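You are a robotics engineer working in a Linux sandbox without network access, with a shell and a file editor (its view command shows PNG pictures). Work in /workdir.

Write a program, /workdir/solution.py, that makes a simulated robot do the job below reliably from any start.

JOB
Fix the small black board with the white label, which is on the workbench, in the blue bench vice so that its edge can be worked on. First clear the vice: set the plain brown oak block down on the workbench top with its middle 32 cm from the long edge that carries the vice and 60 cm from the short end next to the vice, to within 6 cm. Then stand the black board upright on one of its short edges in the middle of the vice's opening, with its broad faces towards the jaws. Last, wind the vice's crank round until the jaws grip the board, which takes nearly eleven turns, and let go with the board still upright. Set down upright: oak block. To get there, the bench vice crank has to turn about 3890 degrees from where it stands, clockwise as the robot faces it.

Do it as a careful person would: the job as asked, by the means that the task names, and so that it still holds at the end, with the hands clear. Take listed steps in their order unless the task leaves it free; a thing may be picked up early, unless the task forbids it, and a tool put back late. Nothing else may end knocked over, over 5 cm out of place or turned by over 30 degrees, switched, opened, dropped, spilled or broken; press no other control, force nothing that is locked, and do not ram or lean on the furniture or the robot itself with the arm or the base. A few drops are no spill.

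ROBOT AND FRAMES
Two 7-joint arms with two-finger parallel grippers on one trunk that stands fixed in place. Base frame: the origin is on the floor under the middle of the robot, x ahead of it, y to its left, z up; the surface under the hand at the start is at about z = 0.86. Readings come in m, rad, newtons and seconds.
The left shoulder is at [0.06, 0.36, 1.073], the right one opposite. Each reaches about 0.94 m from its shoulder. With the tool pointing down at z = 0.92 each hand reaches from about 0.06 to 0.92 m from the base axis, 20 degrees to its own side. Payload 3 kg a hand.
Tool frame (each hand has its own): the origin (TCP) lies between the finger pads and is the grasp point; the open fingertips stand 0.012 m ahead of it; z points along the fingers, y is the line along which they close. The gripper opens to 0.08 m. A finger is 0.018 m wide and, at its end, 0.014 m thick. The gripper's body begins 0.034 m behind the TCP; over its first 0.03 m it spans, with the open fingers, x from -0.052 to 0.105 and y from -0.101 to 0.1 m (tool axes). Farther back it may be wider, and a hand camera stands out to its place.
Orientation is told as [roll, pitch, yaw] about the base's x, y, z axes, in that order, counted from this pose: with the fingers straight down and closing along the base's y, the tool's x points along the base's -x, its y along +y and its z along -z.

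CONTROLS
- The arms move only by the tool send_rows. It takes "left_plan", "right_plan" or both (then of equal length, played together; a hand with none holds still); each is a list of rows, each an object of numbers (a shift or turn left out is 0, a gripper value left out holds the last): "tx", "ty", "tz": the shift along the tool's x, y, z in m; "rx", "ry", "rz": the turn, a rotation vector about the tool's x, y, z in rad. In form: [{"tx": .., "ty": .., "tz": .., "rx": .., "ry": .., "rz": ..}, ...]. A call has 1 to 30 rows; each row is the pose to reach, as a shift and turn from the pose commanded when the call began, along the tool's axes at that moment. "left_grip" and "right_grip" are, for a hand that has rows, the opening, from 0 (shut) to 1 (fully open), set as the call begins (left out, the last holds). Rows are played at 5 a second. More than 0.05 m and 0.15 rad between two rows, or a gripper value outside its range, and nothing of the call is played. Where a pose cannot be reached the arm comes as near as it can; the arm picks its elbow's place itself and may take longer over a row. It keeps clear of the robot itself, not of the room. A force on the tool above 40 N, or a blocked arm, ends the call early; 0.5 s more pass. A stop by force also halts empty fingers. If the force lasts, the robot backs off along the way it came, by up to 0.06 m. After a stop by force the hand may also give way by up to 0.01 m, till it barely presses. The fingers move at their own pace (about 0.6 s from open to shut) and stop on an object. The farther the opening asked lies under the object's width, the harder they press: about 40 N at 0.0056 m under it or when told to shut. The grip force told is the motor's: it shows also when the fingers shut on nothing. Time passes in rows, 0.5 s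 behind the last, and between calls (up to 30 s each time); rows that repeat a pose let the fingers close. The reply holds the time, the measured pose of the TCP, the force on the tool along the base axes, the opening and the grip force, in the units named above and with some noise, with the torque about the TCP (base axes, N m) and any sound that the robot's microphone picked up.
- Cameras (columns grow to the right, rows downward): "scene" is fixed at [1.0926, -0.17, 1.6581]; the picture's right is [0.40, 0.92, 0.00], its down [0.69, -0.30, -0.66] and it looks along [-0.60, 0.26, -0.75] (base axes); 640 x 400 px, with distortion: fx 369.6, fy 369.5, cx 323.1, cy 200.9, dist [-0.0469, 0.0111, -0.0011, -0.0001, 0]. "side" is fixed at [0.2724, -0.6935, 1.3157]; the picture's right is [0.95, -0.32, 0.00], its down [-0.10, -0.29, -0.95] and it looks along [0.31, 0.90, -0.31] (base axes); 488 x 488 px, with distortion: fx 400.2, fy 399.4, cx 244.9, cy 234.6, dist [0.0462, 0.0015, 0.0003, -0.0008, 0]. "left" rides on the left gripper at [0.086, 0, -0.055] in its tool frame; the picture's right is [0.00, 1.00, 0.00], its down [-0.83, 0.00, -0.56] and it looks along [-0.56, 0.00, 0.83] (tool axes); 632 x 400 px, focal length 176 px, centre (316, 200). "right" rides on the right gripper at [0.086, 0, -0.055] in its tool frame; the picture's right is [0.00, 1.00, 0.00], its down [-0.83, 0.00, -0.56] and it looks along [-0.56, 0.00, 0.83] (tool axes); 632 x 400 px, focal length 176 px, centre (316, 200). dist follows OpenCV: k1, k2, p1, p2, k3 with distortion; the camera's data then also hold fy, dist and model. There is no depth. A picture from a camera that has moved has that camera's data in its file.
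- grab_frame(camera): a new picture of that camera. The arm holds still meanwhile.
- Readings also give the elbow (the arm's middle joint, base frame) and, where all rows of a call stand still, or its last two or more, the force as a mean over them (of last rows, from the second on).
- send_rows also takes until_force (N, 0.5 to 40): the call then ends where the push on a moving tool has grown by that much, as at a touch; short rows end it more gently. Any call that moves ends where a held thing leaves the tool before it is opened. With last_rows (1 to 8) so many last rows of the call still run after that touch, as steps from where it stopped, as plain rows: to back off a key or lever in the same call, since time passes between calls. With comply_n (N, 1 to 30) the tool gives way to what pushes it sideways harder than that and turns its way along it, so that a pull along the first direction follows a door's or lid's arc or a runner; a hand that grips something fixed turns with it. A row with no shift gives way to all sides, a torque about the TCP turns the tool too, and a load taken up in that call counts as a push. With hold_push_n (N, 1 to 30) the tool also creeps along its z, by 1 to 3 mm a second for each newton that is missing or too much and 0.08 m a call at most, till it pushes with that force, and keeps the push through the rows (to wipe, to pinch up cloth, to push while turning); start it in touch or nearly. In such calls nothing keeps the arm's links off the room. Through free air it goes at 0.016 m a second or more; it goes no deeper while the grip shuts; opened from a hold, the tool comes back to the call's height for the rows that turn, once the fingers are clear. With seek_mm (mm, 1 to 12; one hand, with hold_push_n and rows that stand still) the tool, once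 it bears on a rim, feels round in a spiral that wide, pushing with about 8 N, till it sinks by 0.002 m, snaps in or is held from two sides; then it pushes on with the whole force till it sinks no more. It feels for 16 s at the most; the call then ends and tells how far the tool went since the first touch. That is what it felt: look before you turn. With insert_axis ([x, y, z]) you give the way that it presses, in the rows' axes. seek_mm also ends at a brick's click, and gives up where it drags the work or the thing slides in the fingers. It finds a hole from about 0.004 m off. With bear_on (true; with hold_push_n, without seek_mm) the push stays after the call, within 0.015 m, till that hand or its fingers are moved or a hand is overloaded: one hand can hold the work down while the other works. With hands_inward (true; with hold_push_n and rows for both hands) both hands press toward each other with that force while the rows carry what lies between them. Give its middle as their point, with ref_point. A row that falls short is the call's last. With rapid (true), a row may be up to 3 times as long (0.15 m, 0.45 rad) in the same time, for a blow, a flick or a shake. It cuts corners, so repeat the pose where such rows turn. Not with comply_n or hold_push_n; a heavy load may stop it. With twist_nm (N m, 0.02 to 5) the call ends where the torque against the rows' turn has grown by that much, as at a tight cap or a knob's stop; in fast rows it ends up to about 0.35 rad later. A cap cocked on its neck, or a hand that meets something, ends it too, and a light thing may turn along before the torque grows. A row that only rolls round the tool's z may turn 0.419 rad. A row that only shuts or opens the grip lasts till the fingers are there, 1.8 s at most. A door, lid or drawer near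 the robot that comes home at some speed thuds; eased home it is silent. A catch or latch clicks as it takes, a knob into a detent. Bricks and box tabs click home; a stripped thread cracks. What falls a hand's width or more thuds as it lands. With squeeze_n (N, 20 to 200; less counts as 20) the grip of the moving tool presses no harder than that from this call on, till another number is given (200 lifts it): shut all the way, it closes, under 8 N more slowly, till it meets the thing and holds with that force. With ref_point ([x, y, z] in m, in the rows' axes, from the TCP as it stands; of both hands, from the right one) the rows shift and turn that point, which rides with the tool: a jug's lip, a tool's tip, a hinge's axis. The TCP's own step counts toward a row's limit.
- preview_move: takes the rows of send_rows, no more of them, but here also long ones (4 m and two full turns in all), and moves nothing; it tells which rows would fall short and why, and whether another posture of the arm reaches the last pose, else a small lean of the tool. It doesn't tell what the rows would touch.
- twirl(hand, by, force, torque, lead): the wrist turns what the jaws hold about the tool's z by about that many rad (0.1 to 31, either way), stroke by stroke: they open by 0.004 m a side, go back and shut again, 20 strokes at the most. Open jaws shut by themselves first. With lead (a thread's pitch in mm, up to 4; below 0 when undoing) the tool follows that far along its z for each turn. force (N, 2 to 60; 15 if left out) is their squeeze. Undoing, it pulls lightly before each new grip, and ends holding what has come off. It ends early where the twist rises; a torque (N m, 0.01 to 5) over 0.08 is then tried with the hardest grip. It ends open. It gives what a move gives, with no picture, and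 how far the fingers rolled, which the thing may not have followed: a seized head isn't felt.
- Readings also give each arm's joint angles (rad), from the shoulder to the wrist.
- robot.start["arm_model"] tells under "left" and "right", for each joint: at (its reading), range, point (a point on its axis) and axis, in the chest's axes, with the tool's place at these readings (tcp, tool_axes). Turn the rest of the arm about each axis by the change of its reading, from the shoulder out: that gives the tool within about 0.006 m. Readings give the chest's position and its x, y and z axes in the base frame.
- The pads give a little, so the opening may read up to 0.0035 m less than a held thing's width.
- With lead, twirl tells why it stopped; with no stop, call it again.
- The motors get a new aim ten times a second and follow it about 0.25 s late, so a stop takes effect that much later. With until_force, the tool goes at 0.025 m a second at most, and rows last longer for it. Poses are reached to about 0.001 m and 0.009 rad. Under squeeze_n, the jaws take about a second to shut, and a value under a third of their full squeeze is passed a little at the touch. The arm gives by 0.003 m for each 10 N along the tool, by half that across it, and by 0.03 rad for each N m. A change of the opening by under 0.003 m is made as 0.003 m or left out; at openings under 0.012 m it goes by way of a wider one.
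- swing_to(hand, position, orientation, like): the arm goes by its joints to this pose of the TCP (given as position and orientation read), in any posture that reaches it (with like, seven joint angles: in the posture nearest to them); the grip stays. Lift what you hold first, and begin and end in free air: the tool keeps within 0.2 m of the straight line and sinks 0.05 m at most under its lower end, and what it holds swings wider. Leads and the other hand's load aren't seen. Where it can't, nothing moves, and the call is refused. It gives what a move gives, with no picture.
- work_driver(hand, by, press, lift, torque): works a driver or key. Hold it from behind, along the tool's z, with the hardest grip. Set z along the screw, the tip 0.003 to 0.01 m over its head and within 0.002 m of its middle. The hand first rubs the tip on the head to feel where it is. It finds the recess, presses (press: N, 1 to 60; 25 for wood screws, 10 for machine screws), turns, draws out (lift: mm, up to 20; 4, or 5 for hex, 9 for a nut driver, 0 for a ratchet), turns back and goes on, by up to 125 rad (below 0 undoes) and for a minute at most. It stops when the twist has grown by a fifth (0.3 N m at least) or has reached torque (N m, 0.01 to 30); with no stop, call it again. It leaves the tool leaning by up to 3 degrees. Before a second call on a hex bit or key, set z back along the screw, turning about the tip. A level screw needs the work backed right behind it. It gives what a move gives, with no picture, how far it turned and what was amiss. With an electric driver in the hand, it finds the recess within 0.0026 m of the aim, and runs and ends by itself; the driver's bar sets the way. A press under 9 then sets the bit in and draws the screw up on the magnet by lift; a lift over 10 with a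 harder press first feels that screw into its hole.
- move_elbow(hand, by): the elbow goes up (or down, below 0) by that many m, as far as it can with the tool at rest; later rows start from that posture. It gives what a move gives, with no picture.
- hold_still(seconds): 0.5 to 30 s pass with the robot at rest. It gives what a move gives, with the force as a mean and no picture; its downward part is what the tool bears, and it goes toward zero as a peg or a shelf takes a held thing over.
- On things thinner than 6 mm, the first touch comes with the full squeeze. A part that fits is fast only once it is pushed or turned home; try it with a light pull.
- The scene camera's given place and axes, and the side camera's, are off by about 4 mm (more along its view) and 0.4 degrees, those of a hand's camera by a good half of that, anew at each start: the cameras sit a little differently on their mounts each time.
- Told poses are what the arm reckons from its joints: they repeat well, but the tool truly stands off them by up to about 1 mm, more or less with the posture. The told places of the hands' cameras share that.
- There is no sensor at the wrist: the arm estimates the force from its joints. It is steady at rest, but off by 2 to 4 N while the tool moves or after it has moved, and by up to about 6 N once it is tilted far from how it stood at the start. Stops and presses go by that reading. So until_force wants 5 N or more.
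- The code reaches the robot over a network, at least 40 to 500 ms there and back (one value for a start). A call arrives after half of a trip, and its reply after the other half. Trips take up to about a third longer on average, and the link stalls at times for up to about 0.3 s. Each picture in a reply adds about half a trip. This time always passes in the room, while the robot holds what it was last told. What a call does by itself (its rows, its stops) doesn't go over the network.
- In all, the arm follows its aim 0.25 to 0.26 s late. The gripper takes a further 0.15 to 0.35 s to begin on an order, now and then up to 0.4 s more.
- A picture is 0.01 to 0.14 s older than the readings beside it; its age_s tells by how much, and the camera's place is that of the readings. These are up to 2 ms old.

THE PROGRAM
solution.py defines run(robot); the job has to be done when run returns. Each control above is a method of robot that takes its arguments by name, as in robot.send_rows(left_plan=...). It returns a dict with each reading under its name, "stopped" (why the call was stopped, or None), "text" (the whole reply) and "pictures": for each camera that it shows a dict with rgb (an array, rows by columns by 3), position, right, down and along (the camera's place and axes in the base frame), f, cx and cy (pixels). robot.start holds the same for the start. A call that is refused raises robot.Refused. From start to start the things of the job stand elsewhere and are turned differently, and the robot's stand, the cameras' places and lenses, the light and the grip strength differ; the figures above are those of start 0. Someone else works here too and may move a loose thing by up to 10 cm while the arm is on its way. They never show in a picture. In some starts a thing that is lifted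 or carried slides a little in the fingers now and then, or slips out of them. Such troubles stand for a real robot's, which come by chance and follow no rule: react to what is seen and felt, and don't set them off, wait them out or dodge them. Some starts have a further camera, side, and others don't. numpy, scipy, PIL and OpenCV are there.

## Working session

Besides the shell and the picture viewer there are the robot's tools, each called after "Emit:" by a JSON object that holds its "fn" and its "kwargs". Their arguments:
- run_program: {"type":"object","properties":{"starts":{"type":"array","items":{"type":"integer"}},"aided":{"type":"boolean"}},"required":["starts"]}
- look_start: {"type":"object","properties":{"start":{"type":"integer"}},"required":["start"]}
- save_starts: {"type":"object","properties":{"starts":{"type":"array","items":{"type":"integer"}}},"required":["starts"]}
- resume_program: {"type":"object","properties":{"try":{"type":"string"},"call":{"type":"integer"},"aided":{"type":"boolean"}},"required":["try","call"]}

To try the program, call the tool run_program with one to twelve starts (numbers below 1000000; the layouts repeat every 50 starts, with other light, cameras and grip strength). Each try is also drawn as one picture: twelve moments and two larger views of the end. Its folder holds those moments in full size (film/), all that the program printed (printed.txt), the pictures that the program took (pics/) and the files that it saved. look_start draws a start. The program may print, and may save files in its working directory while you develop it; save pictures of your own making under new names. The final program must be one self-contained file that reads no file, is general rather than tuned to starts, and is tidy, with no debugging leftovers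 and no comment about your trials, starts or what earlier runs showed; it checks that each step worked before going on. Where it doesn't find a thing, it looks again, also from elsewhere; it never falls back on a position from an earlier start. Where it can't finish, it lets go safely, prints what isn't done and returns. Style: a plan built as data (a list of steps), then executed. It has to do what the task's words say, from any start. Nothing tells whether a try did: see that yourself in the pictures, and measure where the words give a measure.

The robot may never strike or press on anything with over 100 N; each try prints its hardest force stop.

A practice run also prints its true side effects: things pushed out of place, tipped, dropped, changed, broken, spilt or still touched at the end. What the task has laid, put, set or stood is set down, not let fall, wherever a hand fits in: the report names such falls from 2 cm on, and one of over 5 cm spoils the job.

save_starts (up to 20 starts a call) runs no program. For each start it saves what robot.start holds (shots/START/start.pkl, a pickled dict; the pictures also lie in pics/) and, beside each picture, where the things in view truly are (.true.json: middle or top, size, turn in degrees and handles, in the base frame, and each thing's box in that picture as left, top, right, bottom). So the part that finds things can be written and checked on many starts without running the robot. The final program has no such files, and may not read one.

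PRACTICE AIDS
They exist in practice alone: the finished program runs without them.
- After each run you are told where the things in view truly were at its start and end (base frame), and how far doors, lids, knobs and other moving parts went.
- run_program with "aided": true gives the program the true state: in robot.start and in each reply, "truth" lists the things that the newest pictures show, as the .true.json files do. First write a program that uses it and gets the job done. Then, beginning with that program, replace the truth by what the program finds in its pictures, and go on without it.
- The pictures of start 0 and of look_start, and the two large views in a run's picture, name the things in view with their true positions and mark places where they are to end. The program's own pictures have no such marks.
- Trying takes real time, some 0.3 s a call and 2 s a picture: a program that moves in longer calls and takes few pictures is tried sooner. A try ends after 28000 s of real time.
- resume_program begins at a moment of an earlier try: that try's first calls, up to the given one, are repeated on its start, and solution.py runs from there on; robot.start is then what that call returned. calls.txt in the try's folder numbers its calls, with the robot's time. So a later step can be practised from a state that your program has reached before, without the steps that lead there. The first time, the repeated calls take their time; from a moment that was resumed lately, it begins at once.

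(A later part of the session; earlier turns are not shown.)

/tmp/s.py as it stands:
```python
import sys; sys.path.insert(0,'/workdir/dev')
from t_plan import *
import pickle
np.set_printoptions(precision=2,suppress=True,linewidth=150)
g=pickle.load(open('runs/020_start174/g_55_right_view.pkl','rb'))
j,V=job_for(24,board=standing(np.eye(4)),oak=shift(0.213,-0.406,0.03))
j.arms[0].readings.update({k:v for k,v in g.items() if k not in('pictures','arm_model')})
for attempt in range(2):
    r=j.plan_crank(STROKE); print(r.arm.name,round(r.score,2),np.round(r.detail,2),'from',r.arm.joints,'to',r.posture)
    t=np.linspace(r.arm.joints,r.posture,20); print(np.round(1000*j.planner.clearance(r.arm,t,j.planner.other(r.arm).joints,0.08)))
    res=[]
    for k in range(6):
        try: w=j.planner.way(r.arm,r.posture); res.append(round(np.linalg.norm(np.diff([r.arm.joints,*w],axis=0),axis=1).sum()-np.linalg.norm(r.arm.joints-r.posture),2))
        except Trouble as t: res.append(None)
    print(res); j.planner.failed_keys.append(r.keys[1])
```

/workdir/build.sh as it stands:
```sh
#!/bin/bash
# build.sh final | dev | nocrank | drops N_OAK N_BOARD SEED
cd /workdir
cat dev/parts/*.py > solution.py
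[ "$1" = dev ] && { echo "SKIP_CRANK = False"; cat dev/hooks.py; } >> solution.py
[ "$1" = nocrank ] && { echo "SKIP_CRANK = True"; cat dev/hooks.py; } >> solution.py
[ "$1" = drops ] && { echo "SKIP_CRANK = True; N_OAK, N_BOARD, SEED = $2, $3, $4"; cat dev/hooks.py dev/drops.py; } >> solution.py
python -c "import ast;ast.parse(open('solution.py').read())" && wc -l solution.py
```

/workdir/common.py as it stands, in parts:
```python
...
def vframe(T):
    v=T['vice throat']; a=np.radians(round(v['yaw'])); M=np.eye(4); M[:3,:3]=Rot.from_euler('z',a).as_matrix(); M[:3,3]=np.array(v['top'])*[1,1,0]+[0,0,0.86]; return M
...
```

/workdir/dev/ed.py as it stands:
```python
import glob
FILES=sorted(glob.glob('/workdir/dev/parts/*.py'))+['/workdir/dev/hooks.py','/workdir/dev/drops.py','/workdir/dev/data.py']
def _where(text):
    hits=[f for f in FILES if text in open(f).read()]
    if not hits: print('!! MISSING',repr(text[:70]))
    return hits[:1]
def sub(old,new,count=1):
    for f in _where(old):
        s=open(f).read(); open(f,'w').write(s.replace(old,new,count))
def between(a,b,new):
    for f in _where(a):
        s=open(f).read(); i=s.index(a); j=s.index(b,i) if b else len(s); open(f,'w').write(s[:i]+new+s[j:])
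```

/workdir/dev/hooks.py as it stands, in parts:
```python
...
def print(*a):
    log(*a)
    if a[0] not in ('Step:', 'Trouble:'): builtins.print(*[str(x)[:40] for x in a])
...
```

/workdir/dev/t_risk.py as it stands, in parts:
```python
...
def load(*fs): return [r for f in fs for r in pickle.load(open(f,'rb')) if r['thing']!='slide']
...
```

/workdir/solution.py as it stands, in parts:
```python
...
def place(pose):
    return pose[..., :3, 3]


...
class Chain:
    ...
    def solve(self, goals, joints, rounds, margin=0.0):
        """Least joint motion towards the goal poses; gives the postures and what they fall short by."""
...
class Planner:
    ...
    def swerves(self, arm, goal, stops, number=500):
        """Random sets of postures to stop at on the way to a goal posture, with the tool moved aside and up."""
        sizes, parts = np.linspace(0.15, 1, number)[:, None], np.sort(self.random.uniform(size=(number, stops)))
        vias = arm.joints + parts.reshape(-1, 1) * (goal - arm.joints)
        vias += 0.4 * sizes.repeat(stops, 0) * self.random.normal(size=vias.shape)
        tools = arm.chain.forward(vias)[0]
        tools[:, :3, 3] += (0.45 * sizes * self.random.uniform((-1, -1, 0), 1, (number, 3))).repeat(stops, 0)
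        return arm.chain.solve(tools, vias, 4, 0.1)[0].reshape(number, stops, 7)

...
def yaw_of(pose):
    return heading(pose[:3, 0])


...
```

```bash
cd /workdir; cat > /tmp/e.py <<'E'
import sys,re; sys.path.insert(0,'dev')
from ed import *
sub('''        return arm.chain.solve(tools, vias, 4, 0.1)[0]''','''        tools[:, 0, 3] = np.maximum(tools[:, 0, 3], 0.2)  # what stands behind the robot is not known
        return arm.chain.solve(tools, vias, 4, 0.1)[0]''')
E
python /tmp/e.py; ./build.sh final; export OMP_NUM_THREADS=1; python dev/t_way.py | tail -3 > /tmp/m1 & python /tmp/s.py | grep -E "None|float"; wait; cat /tmp/m1; awk 'length>120' solution.py | wc -l; cp -r dev/parts dev/parts_v6; python - <<'E'
import sys; sys.path.insert(0,'dev')
from data import *
import collections
d=collections.defaultdict(list)
for i in range(40):
    V=cm.vframe(cm.load(i)[1]); d[str(np.round([*place(V)[:2],yaw_of(V)],2))].append(i)
for k,v in d.items(): print(k,v)
E
```

```text
1680 solution.py
[np.float64(0.87), np.float64(1.36), np.float64(0.5), np.float64(0.95), np.float64(1.28), np.float64(2.72)]
[None, np.float64(3.39), np.float64(1.46), np.float64(1.83), np.float64(1.11), np.float64(1.38)]
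020_start174/g_59_right_view right [1.29 0.21 1.3  0.26]
020_start176/g_12_right_work_crank right [0.95 0.34 1.08 0.24]
1004 fails 0 detours 209 extra mean 0.029 max 2.45 min x 0.20 max z 1.39 max y 0.79 96s
0
[0.59 0.27 0.  ] [0, 5, 6, 12, 16, 27, 32, 35, 39]
[0.59 0.22 0.  ] [1, 2, 3, 4, 7, 8, 10, 11, 18, 19, 20, 22, 25, 26, 28, 30, 31, 33, 36, 38]
[ 0.57 -0.26 -0.79] [9, 13, 21, 37]
[ 0.71 -0.12 -0.79] [14, 17]
[ 0.61 -0.23 -0.79] [15, 24, 29, 34]
[ 0.78 -0.05 -0.79] [23]
```

Emit:
{"fn": "run_program", "kwargs": {"starts": [209,213,237,214,217,229,234,223,207,228], "aided": false}}

```text
start 209: the program ran to its end; ended at 782 s after 287 calls; force stops 0; side effects: none; picture: runs/021_start209/film.png
truly, at the start (base frame, m): oak block for the vice middle [0.573, -0.261, 1.01], turned -45.0 degrees; assembly bench middle [0.121, -1.039, 0.43], turned -45.0 degrees; finish sample middle [0.592, -0.678, 0.868], turned 15.0 degrees; vice throat top [0.573, -0.261, 0.93], turned -45.0 degrees; bench vice crank middle [0.427, -0.178, 0.9], turned to 0.0 degrees (shut 0.0, open 4680.0); bench vice moving jaw middle [0.53, -0.218, 0.939], slid to 0.0 (shut 0.0, open 0.078); drawer side with dowels first dowel middle [0.163, -0.672, 0.901], slid to 0.0 (shut 0.0, open 0.016); drawer side with dowels second dowel middle [0.248, -0.757, 0.901], slid to 0.0 (shut 0.0, open 0.016); drawer side with dowels middle [0.205, -0.714, 0.875], turned -45.0 degrees
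truly, at the end (base frame, m): oak block for the vice middle [0.435, -0.724, 0.89], turned 45.0 degrees; assembly bench middle [0.121, -1.039, 0.43], turned -45.0 degrees; finish sample middle [0.595, -0.284, 0.98], turned -135.0 degrees; vice throat top [0.573, -0.261, 0.93], turned -45.0 degrees; bench vice crank middle [0.46, -0.145, 0.944], turned to 3867.2 degrees (shut 0.0, open 4680.0); drawer side with dowels second dowel middle [0.248, -0.757, 0.901], slid to 0.0 (shut 0.0, open 0.016); drawer side with dowels first dowel middle [0.163, -0.672, 0.901], slid to 0.0 (shut 0.0, open 0.016); drawer side with dowels middle [0.205, -0.714, 0.875], turned -45.0 degrees; tape measure middle [0.325, -0.919, 0.893], turned -25.0 degrees; batten with started nails third nail middle [0.096, -0.965, 0.913], slid to 0.0 (shut 0.0, open 0.02); batten with started nails middle [0.039, -0.909, 0.88], turned -45.0 degrees; spring clamp middle [0.406, -1.025, 0.872], turned 15.0 degrees; first bar clamp spindle middle [0.17, -1.06, 0.872], slid to 0.0 (shut 0.0, open 0.02)
truly, parts that move: bench vice crank turns from 0 (shut) to 4680 (open) degrees: 0 at the start, 0 to 3867.2 on the way, 3867.2 at the end; bench vice moving jaw slides from 0 (shut) to 78 (open) mm: 0 at the start, 0 to 64.4 on the way, 64.4 at the end; drawer side with dowels first dowel slides from 0 (shut) to 16 (open) mm: 0 at the start, 0 to 0 on the way, 0 at the end; drawer side with dowels second dowel slides from 0 (shut) to 16 (open) mm: 0 at the start, 0 to 0 on the way, 0 at the end; first bar clamp spindle slides from 0 (shut) to 20 (open) mm: 0 at the start, 0 to 0 on the way, 0 at the end; first bar clamp screw handle turns from 0 (shut) to 2880 (open) degrees: 0 at the start, 0 to 0 on the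 way, 0 at the end; batten with started nails third nail slides from 0 (shut) to 20 (open) mm: 0 at the start, 0 to 0 on the way, 0 at the end
Step: find the vice, the bench's edges and the things
Step: set the oak block down at its place
Step: stand the black board in the vice
Step: stand the black board in the vice
Trouble: the right arm ended 20 mm short (stopped in row 4 (right hand): the held thing left the tool; the commanded pose is now the measured one)
Step: stand the black board in the vice
Step: stand the black board in the vice
Step: see that both stand right, before and after winding
Step: wind the crank until the jaws grip the board
Step: see that both stand right, before and after winding
Step: take the hands clear
The board stands gripped in the vice, and the oak block is at its place.

start 213: the program ran to its end; ended at 729 s after 329 calls; force stops 0; side effects: none; picture: runs/021_start213/film.png
truly, at the start (base frame, m): oak block for the vice middle [0.573, -0.262, 1.01], turned -45.0 degrees; assembly bench middle [0.12, -1.039, 0.43], turned -45.0 degrees; finish sample middle [0.544, -0.553, 0.868], turned -92.0 degrees; vice throat top [0.573, -0.262, 0.93], turned -45.0 degrees; bench vice crank middle [0.427, -0.178, 0.9], turned to 0.0 degrees (shut 0.0, open 4680.0); bench vice moving jaw middle [0.53, -0.219, 0.939], slid to 0.0 (shut 0.0, open 0.078); drawer side with dowels second dowel middle [0.247, -0.757, 0.901], slid to 0.0 (shut 0.0, open 0.016); drawer side with dowels first dowel middle [0.163, -0.672, 0.901], slid to 0.0 (shut 0.0, open 0.016); drawer side with dowels middle [0.205, -0.714, 0.875], turned -45.0 degrees
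truly, at the end (base frame, m): oak block for the vice middle [0.432, -0.721, 0.89], turned -1.0 degrees; assembly bench middle [0.12, -1.039, 0.43], turned -45.0 degrees; finish sample middle [0.597, -0.283, 0.98], turned -135.0 degrees; vice throat top [0.573, -0.262, 0.93], turned -45.0 degrees; bench vice crank middle [0.46, -0.146, 0.944], turned to 3867.0 degrees (shut 0.0, open 4680.0); drawer side with dowels second dowel middle [0.247, -0.757, 0.901], slid to 0.0 (shut 0.0, open 0.016); drawer side with dowels first dowel middle [0.163, -0.672, 0.901], slid to 0.0 (shut 0.0, open 0.016); drawer side with dowels middle [0.205, -0.714, 0.875], turned -45.0 degrees; tape measure middle [0.325, -0.92, 0.893], turned -25.0 degrees; batten with started nails third nail middle [0.096, -0.965, 0.913], slid to 0.0 (shut 0.0, open 0.02); batten with started nails second nail middle [0.039, -0.909, 0.913], slid to 0.0 (shut 0.0, open 0.02); batten with started nails middle [0.039, -0.909, 0.88], turned -45.0 degrees; spring clamp middle [0.406, -1.025, 0.872], turned 15.0 degrees; first bar clamp spindle middle [0.169, -1.06, 0.872], slid to 0.0 (shut 0.0, open 0.02)
truly, parts that move: bench vice crank turns from 0 (shut) to 4680 (open) degrees: 0 at the start, 0 to 3867 on the way, 3867 at the end; bench vice moving jaw slides from 0 (shut) to 78 (open) mm: 0 at the start, 0 to 64.4 on the way, 64.4 at the end; drawer side with dowels second dowel slides from 0 (shut) to 16 (open) mm: 0 at the start, 0 to 0 on the way, 0 at the end; drawer side with dowels first dowel slides from 0 (shut) to 16 (open) mm: 0 at the start, 0 to 0 on the way, 0 at the end; batten with started nails third nail slides from 0 (shut) to 20 (open) mm: 0 at the start, 0 to 0 on the way, 0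 at the end; batten with started nails second nail slides from 0 (shut) to 20 (open) mm: 0 at the start, 0 to 0 on the way, 0 at the end; first bar clamp spindle slides from 0 (shut) to 20 (open) mm: 0 at the start, 0 to 0 on the way, 0 at the end; batten with started nails first nail slides from 0 (shut) to 20 (open) mm: 0 at the start, 0 to 0 on the way, 0 at the end
Step: find the vice, the bench's edges and the things
Step: set the oak block down at its place
Trouble: the right arm ended 41 mm short (stopped in row 24 (right hand): the held thing left the tool; the commanded pose is now the measured one)
Step: set the oak block down at its place
Step: set the oak block down at its place
Trouble: the fingers shut to 0 mm instead of on the oak block
Step: set the oak block down at its place
Step: set the oak block down at its place
Step: stand the black board in the vice
Step: see that both stand right, before and after winding
Step: wind the crank until the jaws grip the board
Step: see that both stand right, before and after winding
Step: take the hands clear
The board stands gripped in the vice, and the oak block is at its place.

start 237: the program ran to its end; ended at 658 s after 262 calls; force stops 0; side effects: none; picture: runs/021_start237/film.png
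truly, at the start (base frame, m): oak block for the vice middle [0.573, -0.261, 1.01], turned -45.0 degrees; assembly bench middle [0.121, -1.039, 0.43], turned -45.0 degrees; finish sample middle [0.562, -0.486, 0.868], turned 34.0 degrees; vice throat top [0.573, -0.261, 0.93], turned -45.0 degrees; bench vice crank middle [0.427, -0.178, 0.9], turned to 0.0 degrees (shut 0.0, open 4680.0); bench vice moving jaw middle [0.53, -0.218, 0.939], slid to 0.0 (shut 0.0, open 0.078); drawer side with dowels first dowel middle [0.163, -0.672, 0.901], slid to 0.0 (shut 0.0, open 0.016)
truly, at the end (base frame, m): oak block for the vice middle [0.435, -0.72, 0.89], turned -91.0 degrees; assembly bench middle [0.121, -1.039, 0.43], turned -45.0 degrees; finish sample middle [0.596, -0.283, 0.98], turned -135.0 degrees; vice throat top [0.573, -0.261, 0.93], turned -45.0 degrees; bench vice crank middle [0.46, -0.145, 0.944], turned to 3867.0 degrees (shut 0.0, open 4680.0); drawer side with dowels second dowel middle [0.248, -0.757, 0.901], slid to 0.0 (shut 0.0, open 0.016); drawer side with dowels first dowel middle [0.163, -0.672, 0.901], slid to 0.0 (shut 0.0, open 0.016); drawer side with dowels middle [0.205, -0.714, 0.875], turned -45.0 degrees; tape measure middle [0.325, -0.919, 0.893], turned -25.0 degrees; batten with started nails third nail middle [0.096, -0.965, 0.913], slid to 0.0 (shut 0.0, open 0.02); batten with started nails middle [0.039, -0.909, 0.88], turned -45.0 degrees; spring clamp middle [0.406, -1.025, 0.872], turned 15.0 degrees; first bar clamp spindle middle [0.17, -1.06, 0.872], slid to 0.0 (shut 0.0, open 0.02)
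truly, parts that move: bench vice crank turns from 0 (shut) to 4680 (open) degrees: 0 at the start, 0 to 3867.1 on the way, 3867 at the end; bench vice moving jaw slides from 0 (shut) to 78 (open) mm: 0 at the start, 0 to 64.4 on the way, 64.4 at the end; drawer side with dowels first dowel slides from 0 (shut) to 16 (open) mm: 0 at the start, 0 to 0 on the way, 0 at the end; drawer side with dowels second dowel slides from 0 (shut) to 16 (open) mm: 0 at the start, 0 to 0 on the way, 0 at the end; first bar clamp spindle slides from 0 (shut) to 20 (open) mm: 0 at the start, 0 to 0 on the way, 0 at the end; batten with started nails second nail slides from 0 (shut) to 20 (open) mm: 0 at the start, 0 to 0 on the way, 0 at the end; batten with started nails third nail slides from 0 (shut) to 20 (open) mm: 0 at the start, 0 to 0 on the way, 0 at the end
Step: find the vice, the bench's edges and the things
Step: set the oak block down at its place
Step: stand the black board in the vice
Step: see that both stand right, before and after winding
Step: wind the crank until the jaws grip the board
Step: see that both stand right, before and after winding
Step: take the hands clear
The board stands gripped in the vice, and the oak block is at its place.

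start 214: the program ran to its end; ended at 691 s after 282 calls; force stops 0; side effects: none; picture: runs/021_start214/film.png
truly, at the start (base frame, m): oak block for the vice middle [0.714, -0.12, 1.01], turned -45.0 degrees; assembly bench middle [0.262, -0.898, 0.43], turned -45.0 degrees; finish sample middle [0.565, -0.302, 0.868], turned -117.0 degrees; vice throat top [0.714, -0.12, 0.93], turned -45.0 degrees; bench vice crank middle [0.569, -0.037, 0.9], turned to 0.0 degrees (shut 0.0, open 4680.0); bench vice moving jaw middle [0.671, -0.077, 0.939], slid to 0.0 (shut 0.0, open 0.078); drawer side with dowels first dowel middle [0.304, -0.53, 0.901], slid to 0.0 (shut 0.0, open 0.016); drawer side with dowels second dowel middle [0.389, -0.615, 0.901], slid to 0.0 (shut 0.0, open 0.016); drawer side with dowels middle [0.346, -0.573, 0.875], turned -45.0 degrees
truly, at the end (base frame, m): oak block for the vice middle [0.573, -0.581, 0.89], turned 89.0 degrees; assembly bench middle [0.262, -0.898, 0.43], turned -45.0 degrees; finish sample middle [0.737, -0.143, 0.98], turned 45.0 degrees; vice throat top [0.714, -0.12, 0.93], turned -45.0 degrees; bench vice crank middle [0.601, -0.004, 0.944], turned to 3867.0 degrees (shut 0.0, open 4680.0); batten with started nails second nail middle [0.18, -0.767, 0.913], slid to 0.0 (shut 0.0, open 0.02); batten with started nails middle [0.18, -0.767, 0.88], turned -45.0 degrees; first bar clamp spindle middle [0.311, -0.919, 0.872], slid to 0.0 (shut 0.0, open 0.02); drawer side with dowels second dowel middle [0.389, -0.615, 0.901], slid to 0.0 (shut 0.0, open 0.016); tape measure middle [0.467, -0.778, 0.893], turned -25.0 degrees; first bar clamp sliding jaw middle [0.295, -0.953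, 0.872], slid to -0.0 (shut 0.0, open 0.16); bar clamp middle [0.343, -1.0, 0.872], turned -45.0 degrees; drawer side with dowels first dowel middle [0.304, -0.53, 0.901], slid to 0.0 (shut 0.0, open 0.016); drawer side with dowels middle [0.346, -0.573, 0.875], turned -45.0 degrees; first bar clamp screw handle middle [0.371, -0.98, 0.872], turned to 0.0 degrees (shut 0.0, open 2880.0); spring clamp middle [0.547, -0.884, 0.872], turned 15.0 degrees
truly, parts that move: bench vice crank turns from 0 (shut) to 4680 (open) degrees: 0 at the start, 0 to 3867 on the way, 3867 at the end; bench vice moving jaw slides from 0 (shut) to 78 (open) mm: 0 at the start, 0 to 64.4 on the way, 64.4 at the end; drawer side with dowels first dowel slides from 0 (shut) to 16 (open) mm: 0 at the start, 0 to 0 on the way, 0 at the end; drawer side with dowels second dowel slides from 0 (shut) to 16 (open) mm: 0 at the start, 0 to 0 on the way, 0 at the end; first bar clamp screw handle turns from 0 (shut) to 2880 (open) degrees: 0 at the start, 0 to 0 on the way, 0 at the end; first bar clamp sliding jaw slides from 0 (shut) to 160 (open) mm: -0 at the start, -0 to -0 on the way, -0 at the end; batten with started nails second nail slides from 0 (shut) to 20 (open) mm: 0 at the start, 0 to 0 on the way, 0 at the end; first bar clamp spindle slides from 0 (shut) to 20 (open) mm: 0 at the start, 0 to 0 on the way, 0 at the end
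Step: find the vice, the bench's edges and the things
Step: set the oak block down at its place
Step: stand the black board in the vice
Trouble: the right arm ended 119 mm short (stopped in row 13 (right hand): the held thing left the tool; the commanded pose is now the measured one)
Step: stand the black board in the vice
Step: stand the black board in the vice
Step: see that both stand right, before and after winding
Step: wind the crank until the jaws grip the board
Step: see that both stand right, before and after winding
Step: take the hands clear
The board stands gripped in the vice, and the oak block is at its place.

start 217: the program ran to its end; ended at 607 s after 270 calls; force stops 0; side effects: none; picture: runs/021_start217/film.png
truly, at the start (base frame, m): oak block for the vice middle [0.714, -0.12, 1.01], turned -45.0 degrees; assembly bench middle [0.262, -0.898, 0.43], turned -45.0 degrees; finish sample middle [0.65, -0.256, 0.868], turned 132.0 degrees; vice throat top [0.714, -0.12, 0.93], turned -45.0 degrees; bench vice crank middle [0.569, -0.037, 0.9], turned to 0.0 degrees (shut 0.0, open 4680.0); bench vice moving jaw middle [0.671, -0.077, 0.939], slid to 0.0 (shut 0.0, open 0.078)
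truly, at the end (base frame, m): oak block for the vice middle [0.577, -0.579, 0.89], turned -45.0 degrees; assembly bench middle [0.262, -0.898, 0.43], turned -45.0 degrees; finish sample middle [0.737, -0.142, 0.98], turned -135.0 degrees; vice throat top [0.714, -0.12, 0.93], turned -45.0 degrees; bench vice crank middle [0.601, -0.004, 0.944], turned to 3866.7 degrees (shut 0.0, open 4680.0); batten with started nails second nail middle [0.181, -0.767, 0.913], slid to 0.0 (shut 0.0, open 0.02); batten with started nails middle [0.181, -0.767, 0.88], turned -45.0 degrees; first bar clamp spindle middle [0.311, -0.919, 0.872], slid to 0.0 (shut 0.0, open 0.02); drawer side with dowels second dowel middle [0.389, -0.615, 0.901], slid to 0.0 (shut 0.0, open 0.016); tape measure middle [0.467, -0.778, 0.893], turned -25.0 degrees; first bar clamp sliding jaw middle [0.295, -0.953, 0.872], slid to -0.0 (shut 0.0, open 0.16); bar clamp middle [0.344, -1.0, 0.872], turned -45.0 degrees; drawer side with dowels first dowel middle [0.304, -0.53, 0.901], slid to 0.0 (shut 0.0, open 0.016); drawer side with dowels middle [0.347, -0.573, 0.875], turned -45.0 degrees; first bar clamp screw handle middle [0.372, -0.979, 0.872], turned to 0.0 degrees (shut 0.0, open 2880.0); spring clamp middle [0.548, -0.883, 0.872], turned 15.0 degrees
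truly, parts that move: bench vice crank turns from 0 (shut) to 4680 (open) degrees: 0 at the start, 0 to 3866.7 on the way, 3866.7 at the end; bench vice moving jaw slides from 0 (shut) to 78 (open) mm: 0 at the start, 0 to 64.4 on the way, 64.4 at the end; drawer side with dowels second dowel slides from 0 (shut) to 16 (open) mm: 0 at the start, 0 to 0 on the way, 0 at the end; drawer side with dowels first dowel slides from 0 (shut) to 16 (open) mm: 0 at the start, 0 to 0 on the way, 0 at the end; first bar clamp spindle slides from 0 (shut) to 20 (open) mm: 0 at the start, 0 to 0 on the way, 0 at the end; first bar clamp sliding jaw slides from 0 (shut) to 160 (open) mm: -0 at the start, -0 to -0 on the way, -0 at the end; first bar clamp screw handle turns from 0 (shut) to 2880 (open) degrees: 0 at the start, 0 to 0 on the way, 0 at the end; batten with started nails second nail slides from 0 (shut) to 20 (open) mm: 0 at the start, 0 to 0 on the way, 0 at the end
Step: find the vice, the bench's edges and the things
Step: set the oak block down at its place
Step: stand the black board in the vice
Step: stand the black board in the vice
Step: see that both stand right, before and after winding
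Step: wind the crank until the jaws grip the board
Step: see that both stand right, before and after winding
Step: take the hands clear
The board stands gripped in the vice, and the oak block is at its place.

start 229: the program ran to its end; ended at 620 s after 274 calls; force stops 0; side effects: none; picture: runs/021_start229/film.png
truly, at the start (base frame, m): oak block for the vice middle [0.608, -0.226, 1.01], turned -45.0 degrees; assembly bench middle [0.156, -1.004, 0.43], turned -45.0 degrees; finish sample middle [0.783, -0.43, 0.868], turned 34.0 degrees; vice throat top [0.608, -0.226, 0.93], turned -45.0 degrees; bench vice crank middle [0.463, -0.143, 0.9], turned to 0.0 degrees (shut 0.0, open 4680.0); bench vice moving jaw middle [0.565, -0.183, 0.939], slid to 0.0 (shut 0.0, open 0.078); drawer side with dowels second dowel middle [0.283, -0.721, 0.901], slid to 0.0 (shut 0.0, open 0.016); drawer side with dowels first dowel middle [0.198, -0.636, 0.901], slid to 0.0 (shut 0.0, open 0.016); drawer side with dowels middle [0.241, -0.679, 0.875], turned -45.0 degrees
truly, at the end (base frame, m): oak block for the vice middle [0.474, -0.689, 0.89], turned 46.0 degrees; assembly bench middle [0.156, -1.004, 0.43], turned -45.0 degrees; finish sample middle [0.632, -0.248, 0.98], turned 45.0 degrees; vice throat top [0.608, -0.226, 0.93], turned -45.0 degrees; bench vice crank middle [0.495, -0.11, 0.944], turned to 3867.4 degrees (shut 0.0, open 4680.0); drawer side with dowels second dowel middle [0.283, -0.721, 0.901], slid to 0.0 (shut 0.0, open 0.016); tape measure middle [0.361, -0.884, 0.893], turned -25.0 degrees; drawer side with dowels first dowel middle [0.198, -0.636, 0.901], slid to 0.0 (shut 0.0, open 0.016); drawer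 side with dowels middle [0.241, -0.679, 0.875], turned -45.0 degrees; batten with started nails third nail middle [0.131, -0.93, 0.913], slid to 0.0 (shut 0.0, open 0.02); batten with started nails middle [0.075, -0.873, 0.88], turned -45.0 degrees; first bar clamp spindle middle [0.205, -1.025, 0.872], slid to 0.0 (shut 0.0, open 0.02); spring clamp middle [0.442, -0.989, 0.872], turned 15.0 degrees; first bar clamp sliding jaw middle [0.189, -1.059, 0.872], slid to -0.0 (shut 0.0, open 0.16); bar clamp middle [0.238, -1.106, 0.872], turned -45.0 degrees; first bar clamp screw handle middle [0.266, -1.086, 0.872], turned to 0.0 degrees (shut 0.0, open 2880.0)
truly, parts that move: bench vice crank turns from 0 (shut) to 4680 (open) degrees: 0 at the start, 0 to 3867.4 on the way, 3867.4 at the end; bench vice moving jaw slides from 0 (shut) to 78 (open) mm: 0 at the start, 0 to 64.4 on the way, 64.4 at the end; drawer side with dowels second dowel slides from 0 (shut) to 16 (open) mm: 0 at the start, 0 to 0 on the way, 0 at the end; drawer side with dowels first dowel slides from 0 (shut) to 16 (open) mm: 0 at the start, 0 to 0 on the way, 0 at the end; first bar clamp spindle slides from 0 (shut) to 20 (open) mm: 0 at the start, 0 to 0 on the way, 0 at the end; first bar clamp sliding jaw slides from 0 (shut) to 160 (open) mm: -0 at the start, -0 to -0 on the way, -0 at the end; first bar clamp screw handle turns from 0 (shut) to 2880 (open) degrees: 0 at the start, 0 to 0 on the way, 0 at the end; batten with started nails third nail slides from 0 (shut) to 20 (open) mm: 0 at the start, 0 to 0 on the way, 0 at the end
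Step: find the vice, the bench's edges and the things
Step: set the oak block down at its place
Step: stand the black board in the vice
Step: stand the black board in the vice
Step: see that both stand right, before and after winding
Step: wind the crank until the jaws grip the board
Step: see that both stand right, before and after winding
Step: take the hands clear
The board stands gripped in the vice, and the oak block is at its place.

start 234: the program ran to its end; ended at 666 s after 269 calls; force stops 0; side effects: none; picture: runs/021_start234/film.png
truly, at the start (base frame, m): oak block for the vice middle [0.608, -0.226, 1.01], turned -45.0 degrees; assembly bench middle [0.156, -1.004, 0.43], turned -45.0 degrees; finish sample middle [0.667, -0.428, 0.868], turned -3.0 degrees; vice throat top [0.608, -0.226, 0.93], turned -45.0 degrees; bench vice crank middle [0.463, -0.143, 0.9], turned to 0.0 degrees (shut 0.0, open 4680.0); bench vice moving jaw middle [0.565, -0.183, 0.939], slid to 0.0 (shut 0.0, open 0.078); drawer side with dowels first dowel middle [0.198, -0.636, 0.901], slid to 0.0 (shut 0.0, open 0.016); drawer side with dowels second dowel middle [0.283, -0.721, 0.901], slid to 0.0 (shut 0.0, open 0.016); drawer side with dowels middle [0.241, -0.679, 0.875], turned -45.0 degrees
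truly, at the end (base frame, m): oak block for the vice middle [0.465, -0.684, 0.89], turned 44.0 degrees; assembly bench middle [0.156, -1.004, 0.43], turned -45.0 degrees; finish sample middle [0.63, -0.249, 0.98], turned -135.0 degrees; vice throat top [0.608, -0.226, 0.93], turned -45.0 degrees; bench vice crank middle [0.496, -0.11, 0.944], turned to 3866.6 degrees (shut 0.0, open 4680.0); drawer side with dowels second dowel middle [0.283, -0.721, 0.901], slid to 0.0 (shut 0.0, open 0.016); tape measure middle [0.361, -0.884, 0.893], turned -25.0 degrees; drawer side with dowels first dowel middle [0.198, -0.636, 0.901], slid to 0.0 (shut 0.0, open 0.016); drawer side with dowels middle [0.241, -0.679, 0.875], turned -45.0 degrees; batten with started nails third nail middle [0.131, -0.93, 0.913], slid to 0.0 (shut 0.0, open 0.02); batten with started nails middle [0.075, -0.873, 0.88], turned -45.0 degrees; first bar clamp spindle middle [0.205, -1.025, 0.872], slid to 0.0 (shut 0.0, open 0.02); spring clamp middle [0.442, -0.989, 0.872], turned 15.0 degrees; first bar clamp sliding jaw middle [0.189, -1.059, 0.872], slid to -0.0 (shut 0.0, open 0.16); bar clamp middle [0.238, -1.106, 0.872], turned -45.0 degrees; first bar clamp screw handle middle [0.266, -1.086, 0.872], turned to 0.0 degrees (shut 0.0, open 2880.0)
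truly, parts that move: bench vice crank turns from 0 (shut) to 4680 (open) degrees: 0 at the start, 0 to 3866.6 on the way, 3866.6 at the end; bench vice moving jaw slides from 0 (shut) to 78 (open) mm: 0 at the start, 0 to 64.4 on the way, 64.4 at the end; drawer side with dowels first dowel slides from 0 (shut) to 16 (open) mm: 0 at the start, 0 to 0 on the way, 0 at the end; drawer side with dowels second dowel slides from 0 (shut) to 16 (open) mm: 0 at the start, 0 to 0 on the way, 0 at the end; first bar clamp spindle slides from 0 (shut) to 20 (open) mm: 0 at the start, 0 to 0 on the way, 0 at the end; first bar clamp screw handle turns from 0 (shut) to 2880 (open) degrees: 0 at the start, 0 to 0 on the way, 0 at the end; first bar clamp sliding jaw slides from 0 (shut) to 160 (open) mm: -0 at the start, -0 to -0 on the way, -0 at the end; batten with started nails third nail slides from 0 (shut) to 20 (open) mm: 0 at the start, 0 to 0 on the way, 0 at the end
Step: find the vice, the bench's edges and the things
Step: set the oak block down at its place
Step: stand the black board in the vice
Step: see that both stand right, before and after winding
Step: wind the crank until the jaws grip the board
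Trouble: the right arm could not swing over (it found no way there; nothing moved)
Step: see that both stand right, before and after winding
Step: wind the crank until the jaws grip the board
Step: see that both stand right, before and after winding
Step: take the hands clear
The board stands gripped in the vice, and the oak block is at its place.

start 223: the program ran to its end; ended at 574 s after 265 calls; force stops 0; side effects: none; picture: runs/021_start223/film.png
truly, at the start (base frame, m): oak block for the vice middle [0.785, -0.049, 1.01], turned -45.0 degrees; assembly bench middle [0.333, -0.827, 0.43], turned -45.0 degrees; finish sample middle [0.595, -0.289, 0.868], turned -75.0 degrees; vice throat top [0.785, -0.049, 0.93], turned -45.0 degrees; bench vice crank middle [0.639, 0.034, 0.9], turned to 0.0 degrees (shut 0.0, open 4680.0); bench vice moving jaw middle [0.742, -0.006, 0.939], slid to 0.0 (shut 0.0, open 0.078); drawer side with dowels first dowel middle [0.375, -0.459, 0.901], slid to 0.0 (shut 0.0, open 0.016); drawer side with dowels second dowel middle [0.46, -0.544, 0.901], slid to 0.0 (shut 0.0, open 0.016); drawer side with dowels middle [0.417, -0.502, 0.875], turned -45.0 degrees
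truly, at the end (base frame, m): oak block for the vice middle [0.649, -0.51, 0.89], turned 0.0 degrees; assembly bench middle [0.333, -0.827, 0.43], turned -45.0 degrees; finish sample middle [0.808, -0.071, 0.98], turned 45.0 degrees; vice throat top [0.785, -0.049, 0.93], turned -45.0 degrees; bench vice crank middle [0.673, 0.067, 0.944], turned to 3866.0 degrees (shut 0.0, open 4680.0); batten with started nails first nail middle [0.195, -0.64, 0.913], slid to 0.0 (shut 0.0, open 0.02); batten with started nails middle [0.251, -0.696, 0.88], turned -45.0 degrees; first bar clamp spindle middle [0.382, -0.848, 0.872], slid to 0.0 (shut 0.0, open 0.02); bar clamp middle [0.414, -0.93, 0.872], turned -45.0 degrees; first bar clamp sliding jaw middle [0.366, -0.883, 0.872], slid to -0.0 (shut 0.0, open 0.16); first bar clamp screw handle middle [0.442, -0.909, 0.872], turned to 0.0 degrees (shut 0.0, open 2880.0); first butt hinge leaf middle [0.251, -0.99, 0.861], turned to 0.0 degrees (shut 0.0, open 175.0); digital level middle [0.05, -0.87, 0.885], turned -45.0 degrees; butt hinge middle [0.233, -1.015, 0.864], turned -35.0 degrees; tape measure middle [0.538, -0.707, 0.893], turned -25.0 degrees; drawer side with dowels second dowel middle [0.46, -0.544, 0.901], slid to 0.0 (shut 0.0, open 0.016)
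truly, parts that move: bench vice crank turns from 0 (shut) to 4680 (open) degrees: 0 at the start, 0 to 3866 on the way, 3866 at the end; bench vice moving jaw slides from 0 (shut) to 78 (open) mm: 0 at the start, 0 to 64.4 on the way, 64.4 at the end; drawer side with dowels first dowel slides from 0 (shut) to 16 (open) mm: 0 at the start, 0 to 0 on the way, 0 at the end; drawer side with dowels second dowel slides from 0 (shut) to 16 (open) mm: 0 at the start, 0 to 0 on the way, 0 at the end; batten with started nails third nail slides from 0 (shut) to 20 (open) mm: 0 at the start, 0 to 0 on the way, 0 at the end; first bar clamp spindle slides from 0 (shut) to 20 (open) mm: 0 at the start, 0 to 0 on the way, 0 at the end; first bar clamp sliding jaw slides from 0 (shut) to 160 (open) mm: -0 at the start, -0 to -0 on the way, -0 at the end; first bar clamp screw handle turns from 0 (shut) to 2880 (open) degrees: 0 at the start, 0 to 0 on the way, 0 at the end
Step: find the vice, the bench's edges and the things
Step: set the oak block down at its place
Step: stand the black board in the vice
Step: see that both stand right, before and after winding
Step: wind the crank until the jaws grip the board
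Step: see that both stand right, before and after winding
Step: take the hands clear
The board stands gripped in the vice, and the oak block is at its place.

start 207: the program ran to its end; ended at 822 s after 334 calls; force stops 0; side effects: none; picture: runs/021_start207/film.png
truly, at the start (base frame, m): oak block for the vice middle [0.59, 0.22, 1.01], turned 0.0 degrees; assembly bench middle [0.82, -0.65, 0.43], turned 0.0 degrees; finish sample middle [0.908, 0.096, 0.868], turned 25.0 degrees; vice throat top [0.59, 0.22, 0.93], turned 0.0 degrees; bench vice crank middle [0.428, 0.176, 0.9], turned to 0.0 degrees (shut 0.0, open 4680.0); bench vice moving jaw middle [0.529, 0.22, 0.939], slid to 0.0 (shut 0.0, open 0.078); drawer side with dowels first dowel middle [0.59, -0.36, 0.901], slid to 0.0 (shut 0.0, open 0.016); drawer side with dowels second dowel middle [0.71, -0.36, 0.901], slid to 0.0 (shut 0.0, open 0.016); drawer side with dowels middle [0.65, -0.36, 0.875], turned 0.0 degrees
truly, at the end (base frame, m): oak block for the vice middle [0.822, -0.2, 0.89], turned 136.0 degrees; assembly bench middle [0.82, -0.65, 0.43], turned 0.0 degrees; finish sample middle [0.622, 0.219, 0.98], turned 90.0 degrees; vice throat top [0.59, 0.22, 0.93], turned 0.0 degrees; bench vice crank middle [0.428, 0.223, 0.944], turned to 3865.5 degrees (shut 0.0, open 4680.0)
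truly, parts that move: bench vice crank turns from 0 (shut) to 4680 (open) degrees: 0 at the start, 0 to 3865.6 on the way, 3865.5 at the end; bench vice moving jaw slides from 0 (shut) to 78 (open) mm: 0 at the start, 0 to 64.4 on the way, 64.4 at the end; drawer side with dowels first dowel slides from 0 (shut) to 16 (open) mm: 0 at the start, 0 to 0 on the way, 0 at the end; drawer side with dowels second dowel slides from 0 (shut) to 16 (open) mm: 0 at the start, 0 to 0 on the way, 0 at the end; batten with started nails first nail slides from 0 (shut) to 20 (open) mm: 0 at the start, 0 to 0 on the way, 0 at the end; batten with started nails second nail slides from 0 (shut) to 20 (open) mm: 0 at the start, 0 to 0 on the way, 0 at the end; first bar clamp spindle slides from 0 (shut) to 20 (open) mm: 0 at the start, 0 to 0 on the way, 0 at the end; first bar clamp sliding jaw slides from 0 (shut) to 160 (open) mm: -0 at the start, -0 to -0 on the way, -0 at the end
Step: find the vice, the bench's edges and the things
Step: set the oak block down at its place
Trouble: the right arm ended 371 mm short (stopped in row 7 (right hand): the held thing left the tool; the commanded pose is now the measured one)
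Step: set the oak block down at its place
Step: set the oak block down at its place
Step: set the oak block down at its place
Step: stand the black board in the vice
Step: see that both stand right, before and after winding
Step: wind the crank until the jaws grip the board
Step: see that both stand right, before and after winding
Step: take the hands clear
The board stands gripped in the vice, and the oak block is at its place.

start 228: the program ran to its end; ended at 676 s after 276 calls; force stops 0; side effects: none; picture: runs/021_start228/film.png
truly, at the start (base frame, m): oak block for the vice middle [0.59, 0.22, 1.01], turned 0.0 degrees; assembly bench middle [0.82, -0.65, 0.43], turned 0.0 degrees; finish sample middle [0.594, -0.184, 0.868], turned -44.0 degrees; vice throat top [0.59, 0.22, 0.93], turned 0.0 degrees; bench vice crank middle [0.428, 0.176, 0.9], turned to 0.0 degrees (shut 0.0, open 4680.0); bench vice moving jaw middle [0.529, 0.22, 0.939], slid to 0.0 (shut 0.0, open 0.078); drawer side with dowels second dowel middle [0.71, -0.36, 0.901], slid to 0.0 (shut 0.0, open 0.016); drawer side with dowels first dowel middle [0.59, -0.36, 0.901], slid to 0.0 (shut 0.0, open 0.016); drawer side with dowels middle [0.65, -0.36, 0.875], turned 0.0 degrees
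truly, at the end (base frame, m): oak block for the vice middle [0.817, -0.205, 0.89], turned 45.0 degrees; assembly bench middle [0.82, -0.65, 0.43], turned 0.0 degrees; finish sample middle [0.622, 0.22, 0.98], turned -90.0 degrees; vice throat top [0.59, 0.22, 0.93], turned 0.0 degrees; bench vice crank middle [0.428, 0.223, 0.944], turned to 3866.4 degrees (shut 0.0, open 4680.0)
truly, parts that move: bench vice crank turns from 0 (shut) to 4680 (open) degrees: 0 at the start, 0 to 3866.4 on the way, 3866.4 at the end; bench vice moving jaw slides from 0 (shut) to 78 (open) mm: 0 at the start, 0 to 64.4 on the way, 64.4 at the end; drawer side with dowels second dowel slides from 0 (shut) to 16 (open) mm: 0 at the start, 0 to 0 on the way, 0 at the end; drawer side with dowels first dowel slides from 0 (shut) to 16 (open) mm: 0 at the start, 0 to 0 on the way, 0 at the end; batten with started nails first nail slides from 0 (shut) to 20 (open) mm: 0 at the start, 0 to 0 on the way, 0 at the end; batten with started nails second nail slides from 0 (shut) to 20 (open) mm: 0 at the start, 0 to 0 on the way, 0 at the end; first bar clamp spindle slides from 0 (shut) to 20 (open) mm: 0 at the start, 0 to 0 on the way, 0 at the end; first bar clamp sliding jaw slides from 0 (shut) to 160 (open) mm: -0 at the start, -0 to -0 on the way, -0 at the end
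Step: find the vice, the bench's edges and the things
Step: set the oak block down at its place
Step: stand the black board in the vice
Step: see that both stand right, before and after winding
Step: wind the crank until the jaws grip the board
Step: see that both stand right, before and after winding
Step: take the hands clear
The board stands gripped in the vice, and the oak block is at its place.
```

```bash
cd /workdir; wc -l solution.py; cp solution.py /tmp/sol_before.py; ./build.sh final; cmp solution.py /tmp/sol_before.py && echo same; ls runs | tail -5
```

```text
1680 solution.py
1680 solution.py
same
021_start223
021_start228
021_start229
021_start234
021_start237
```

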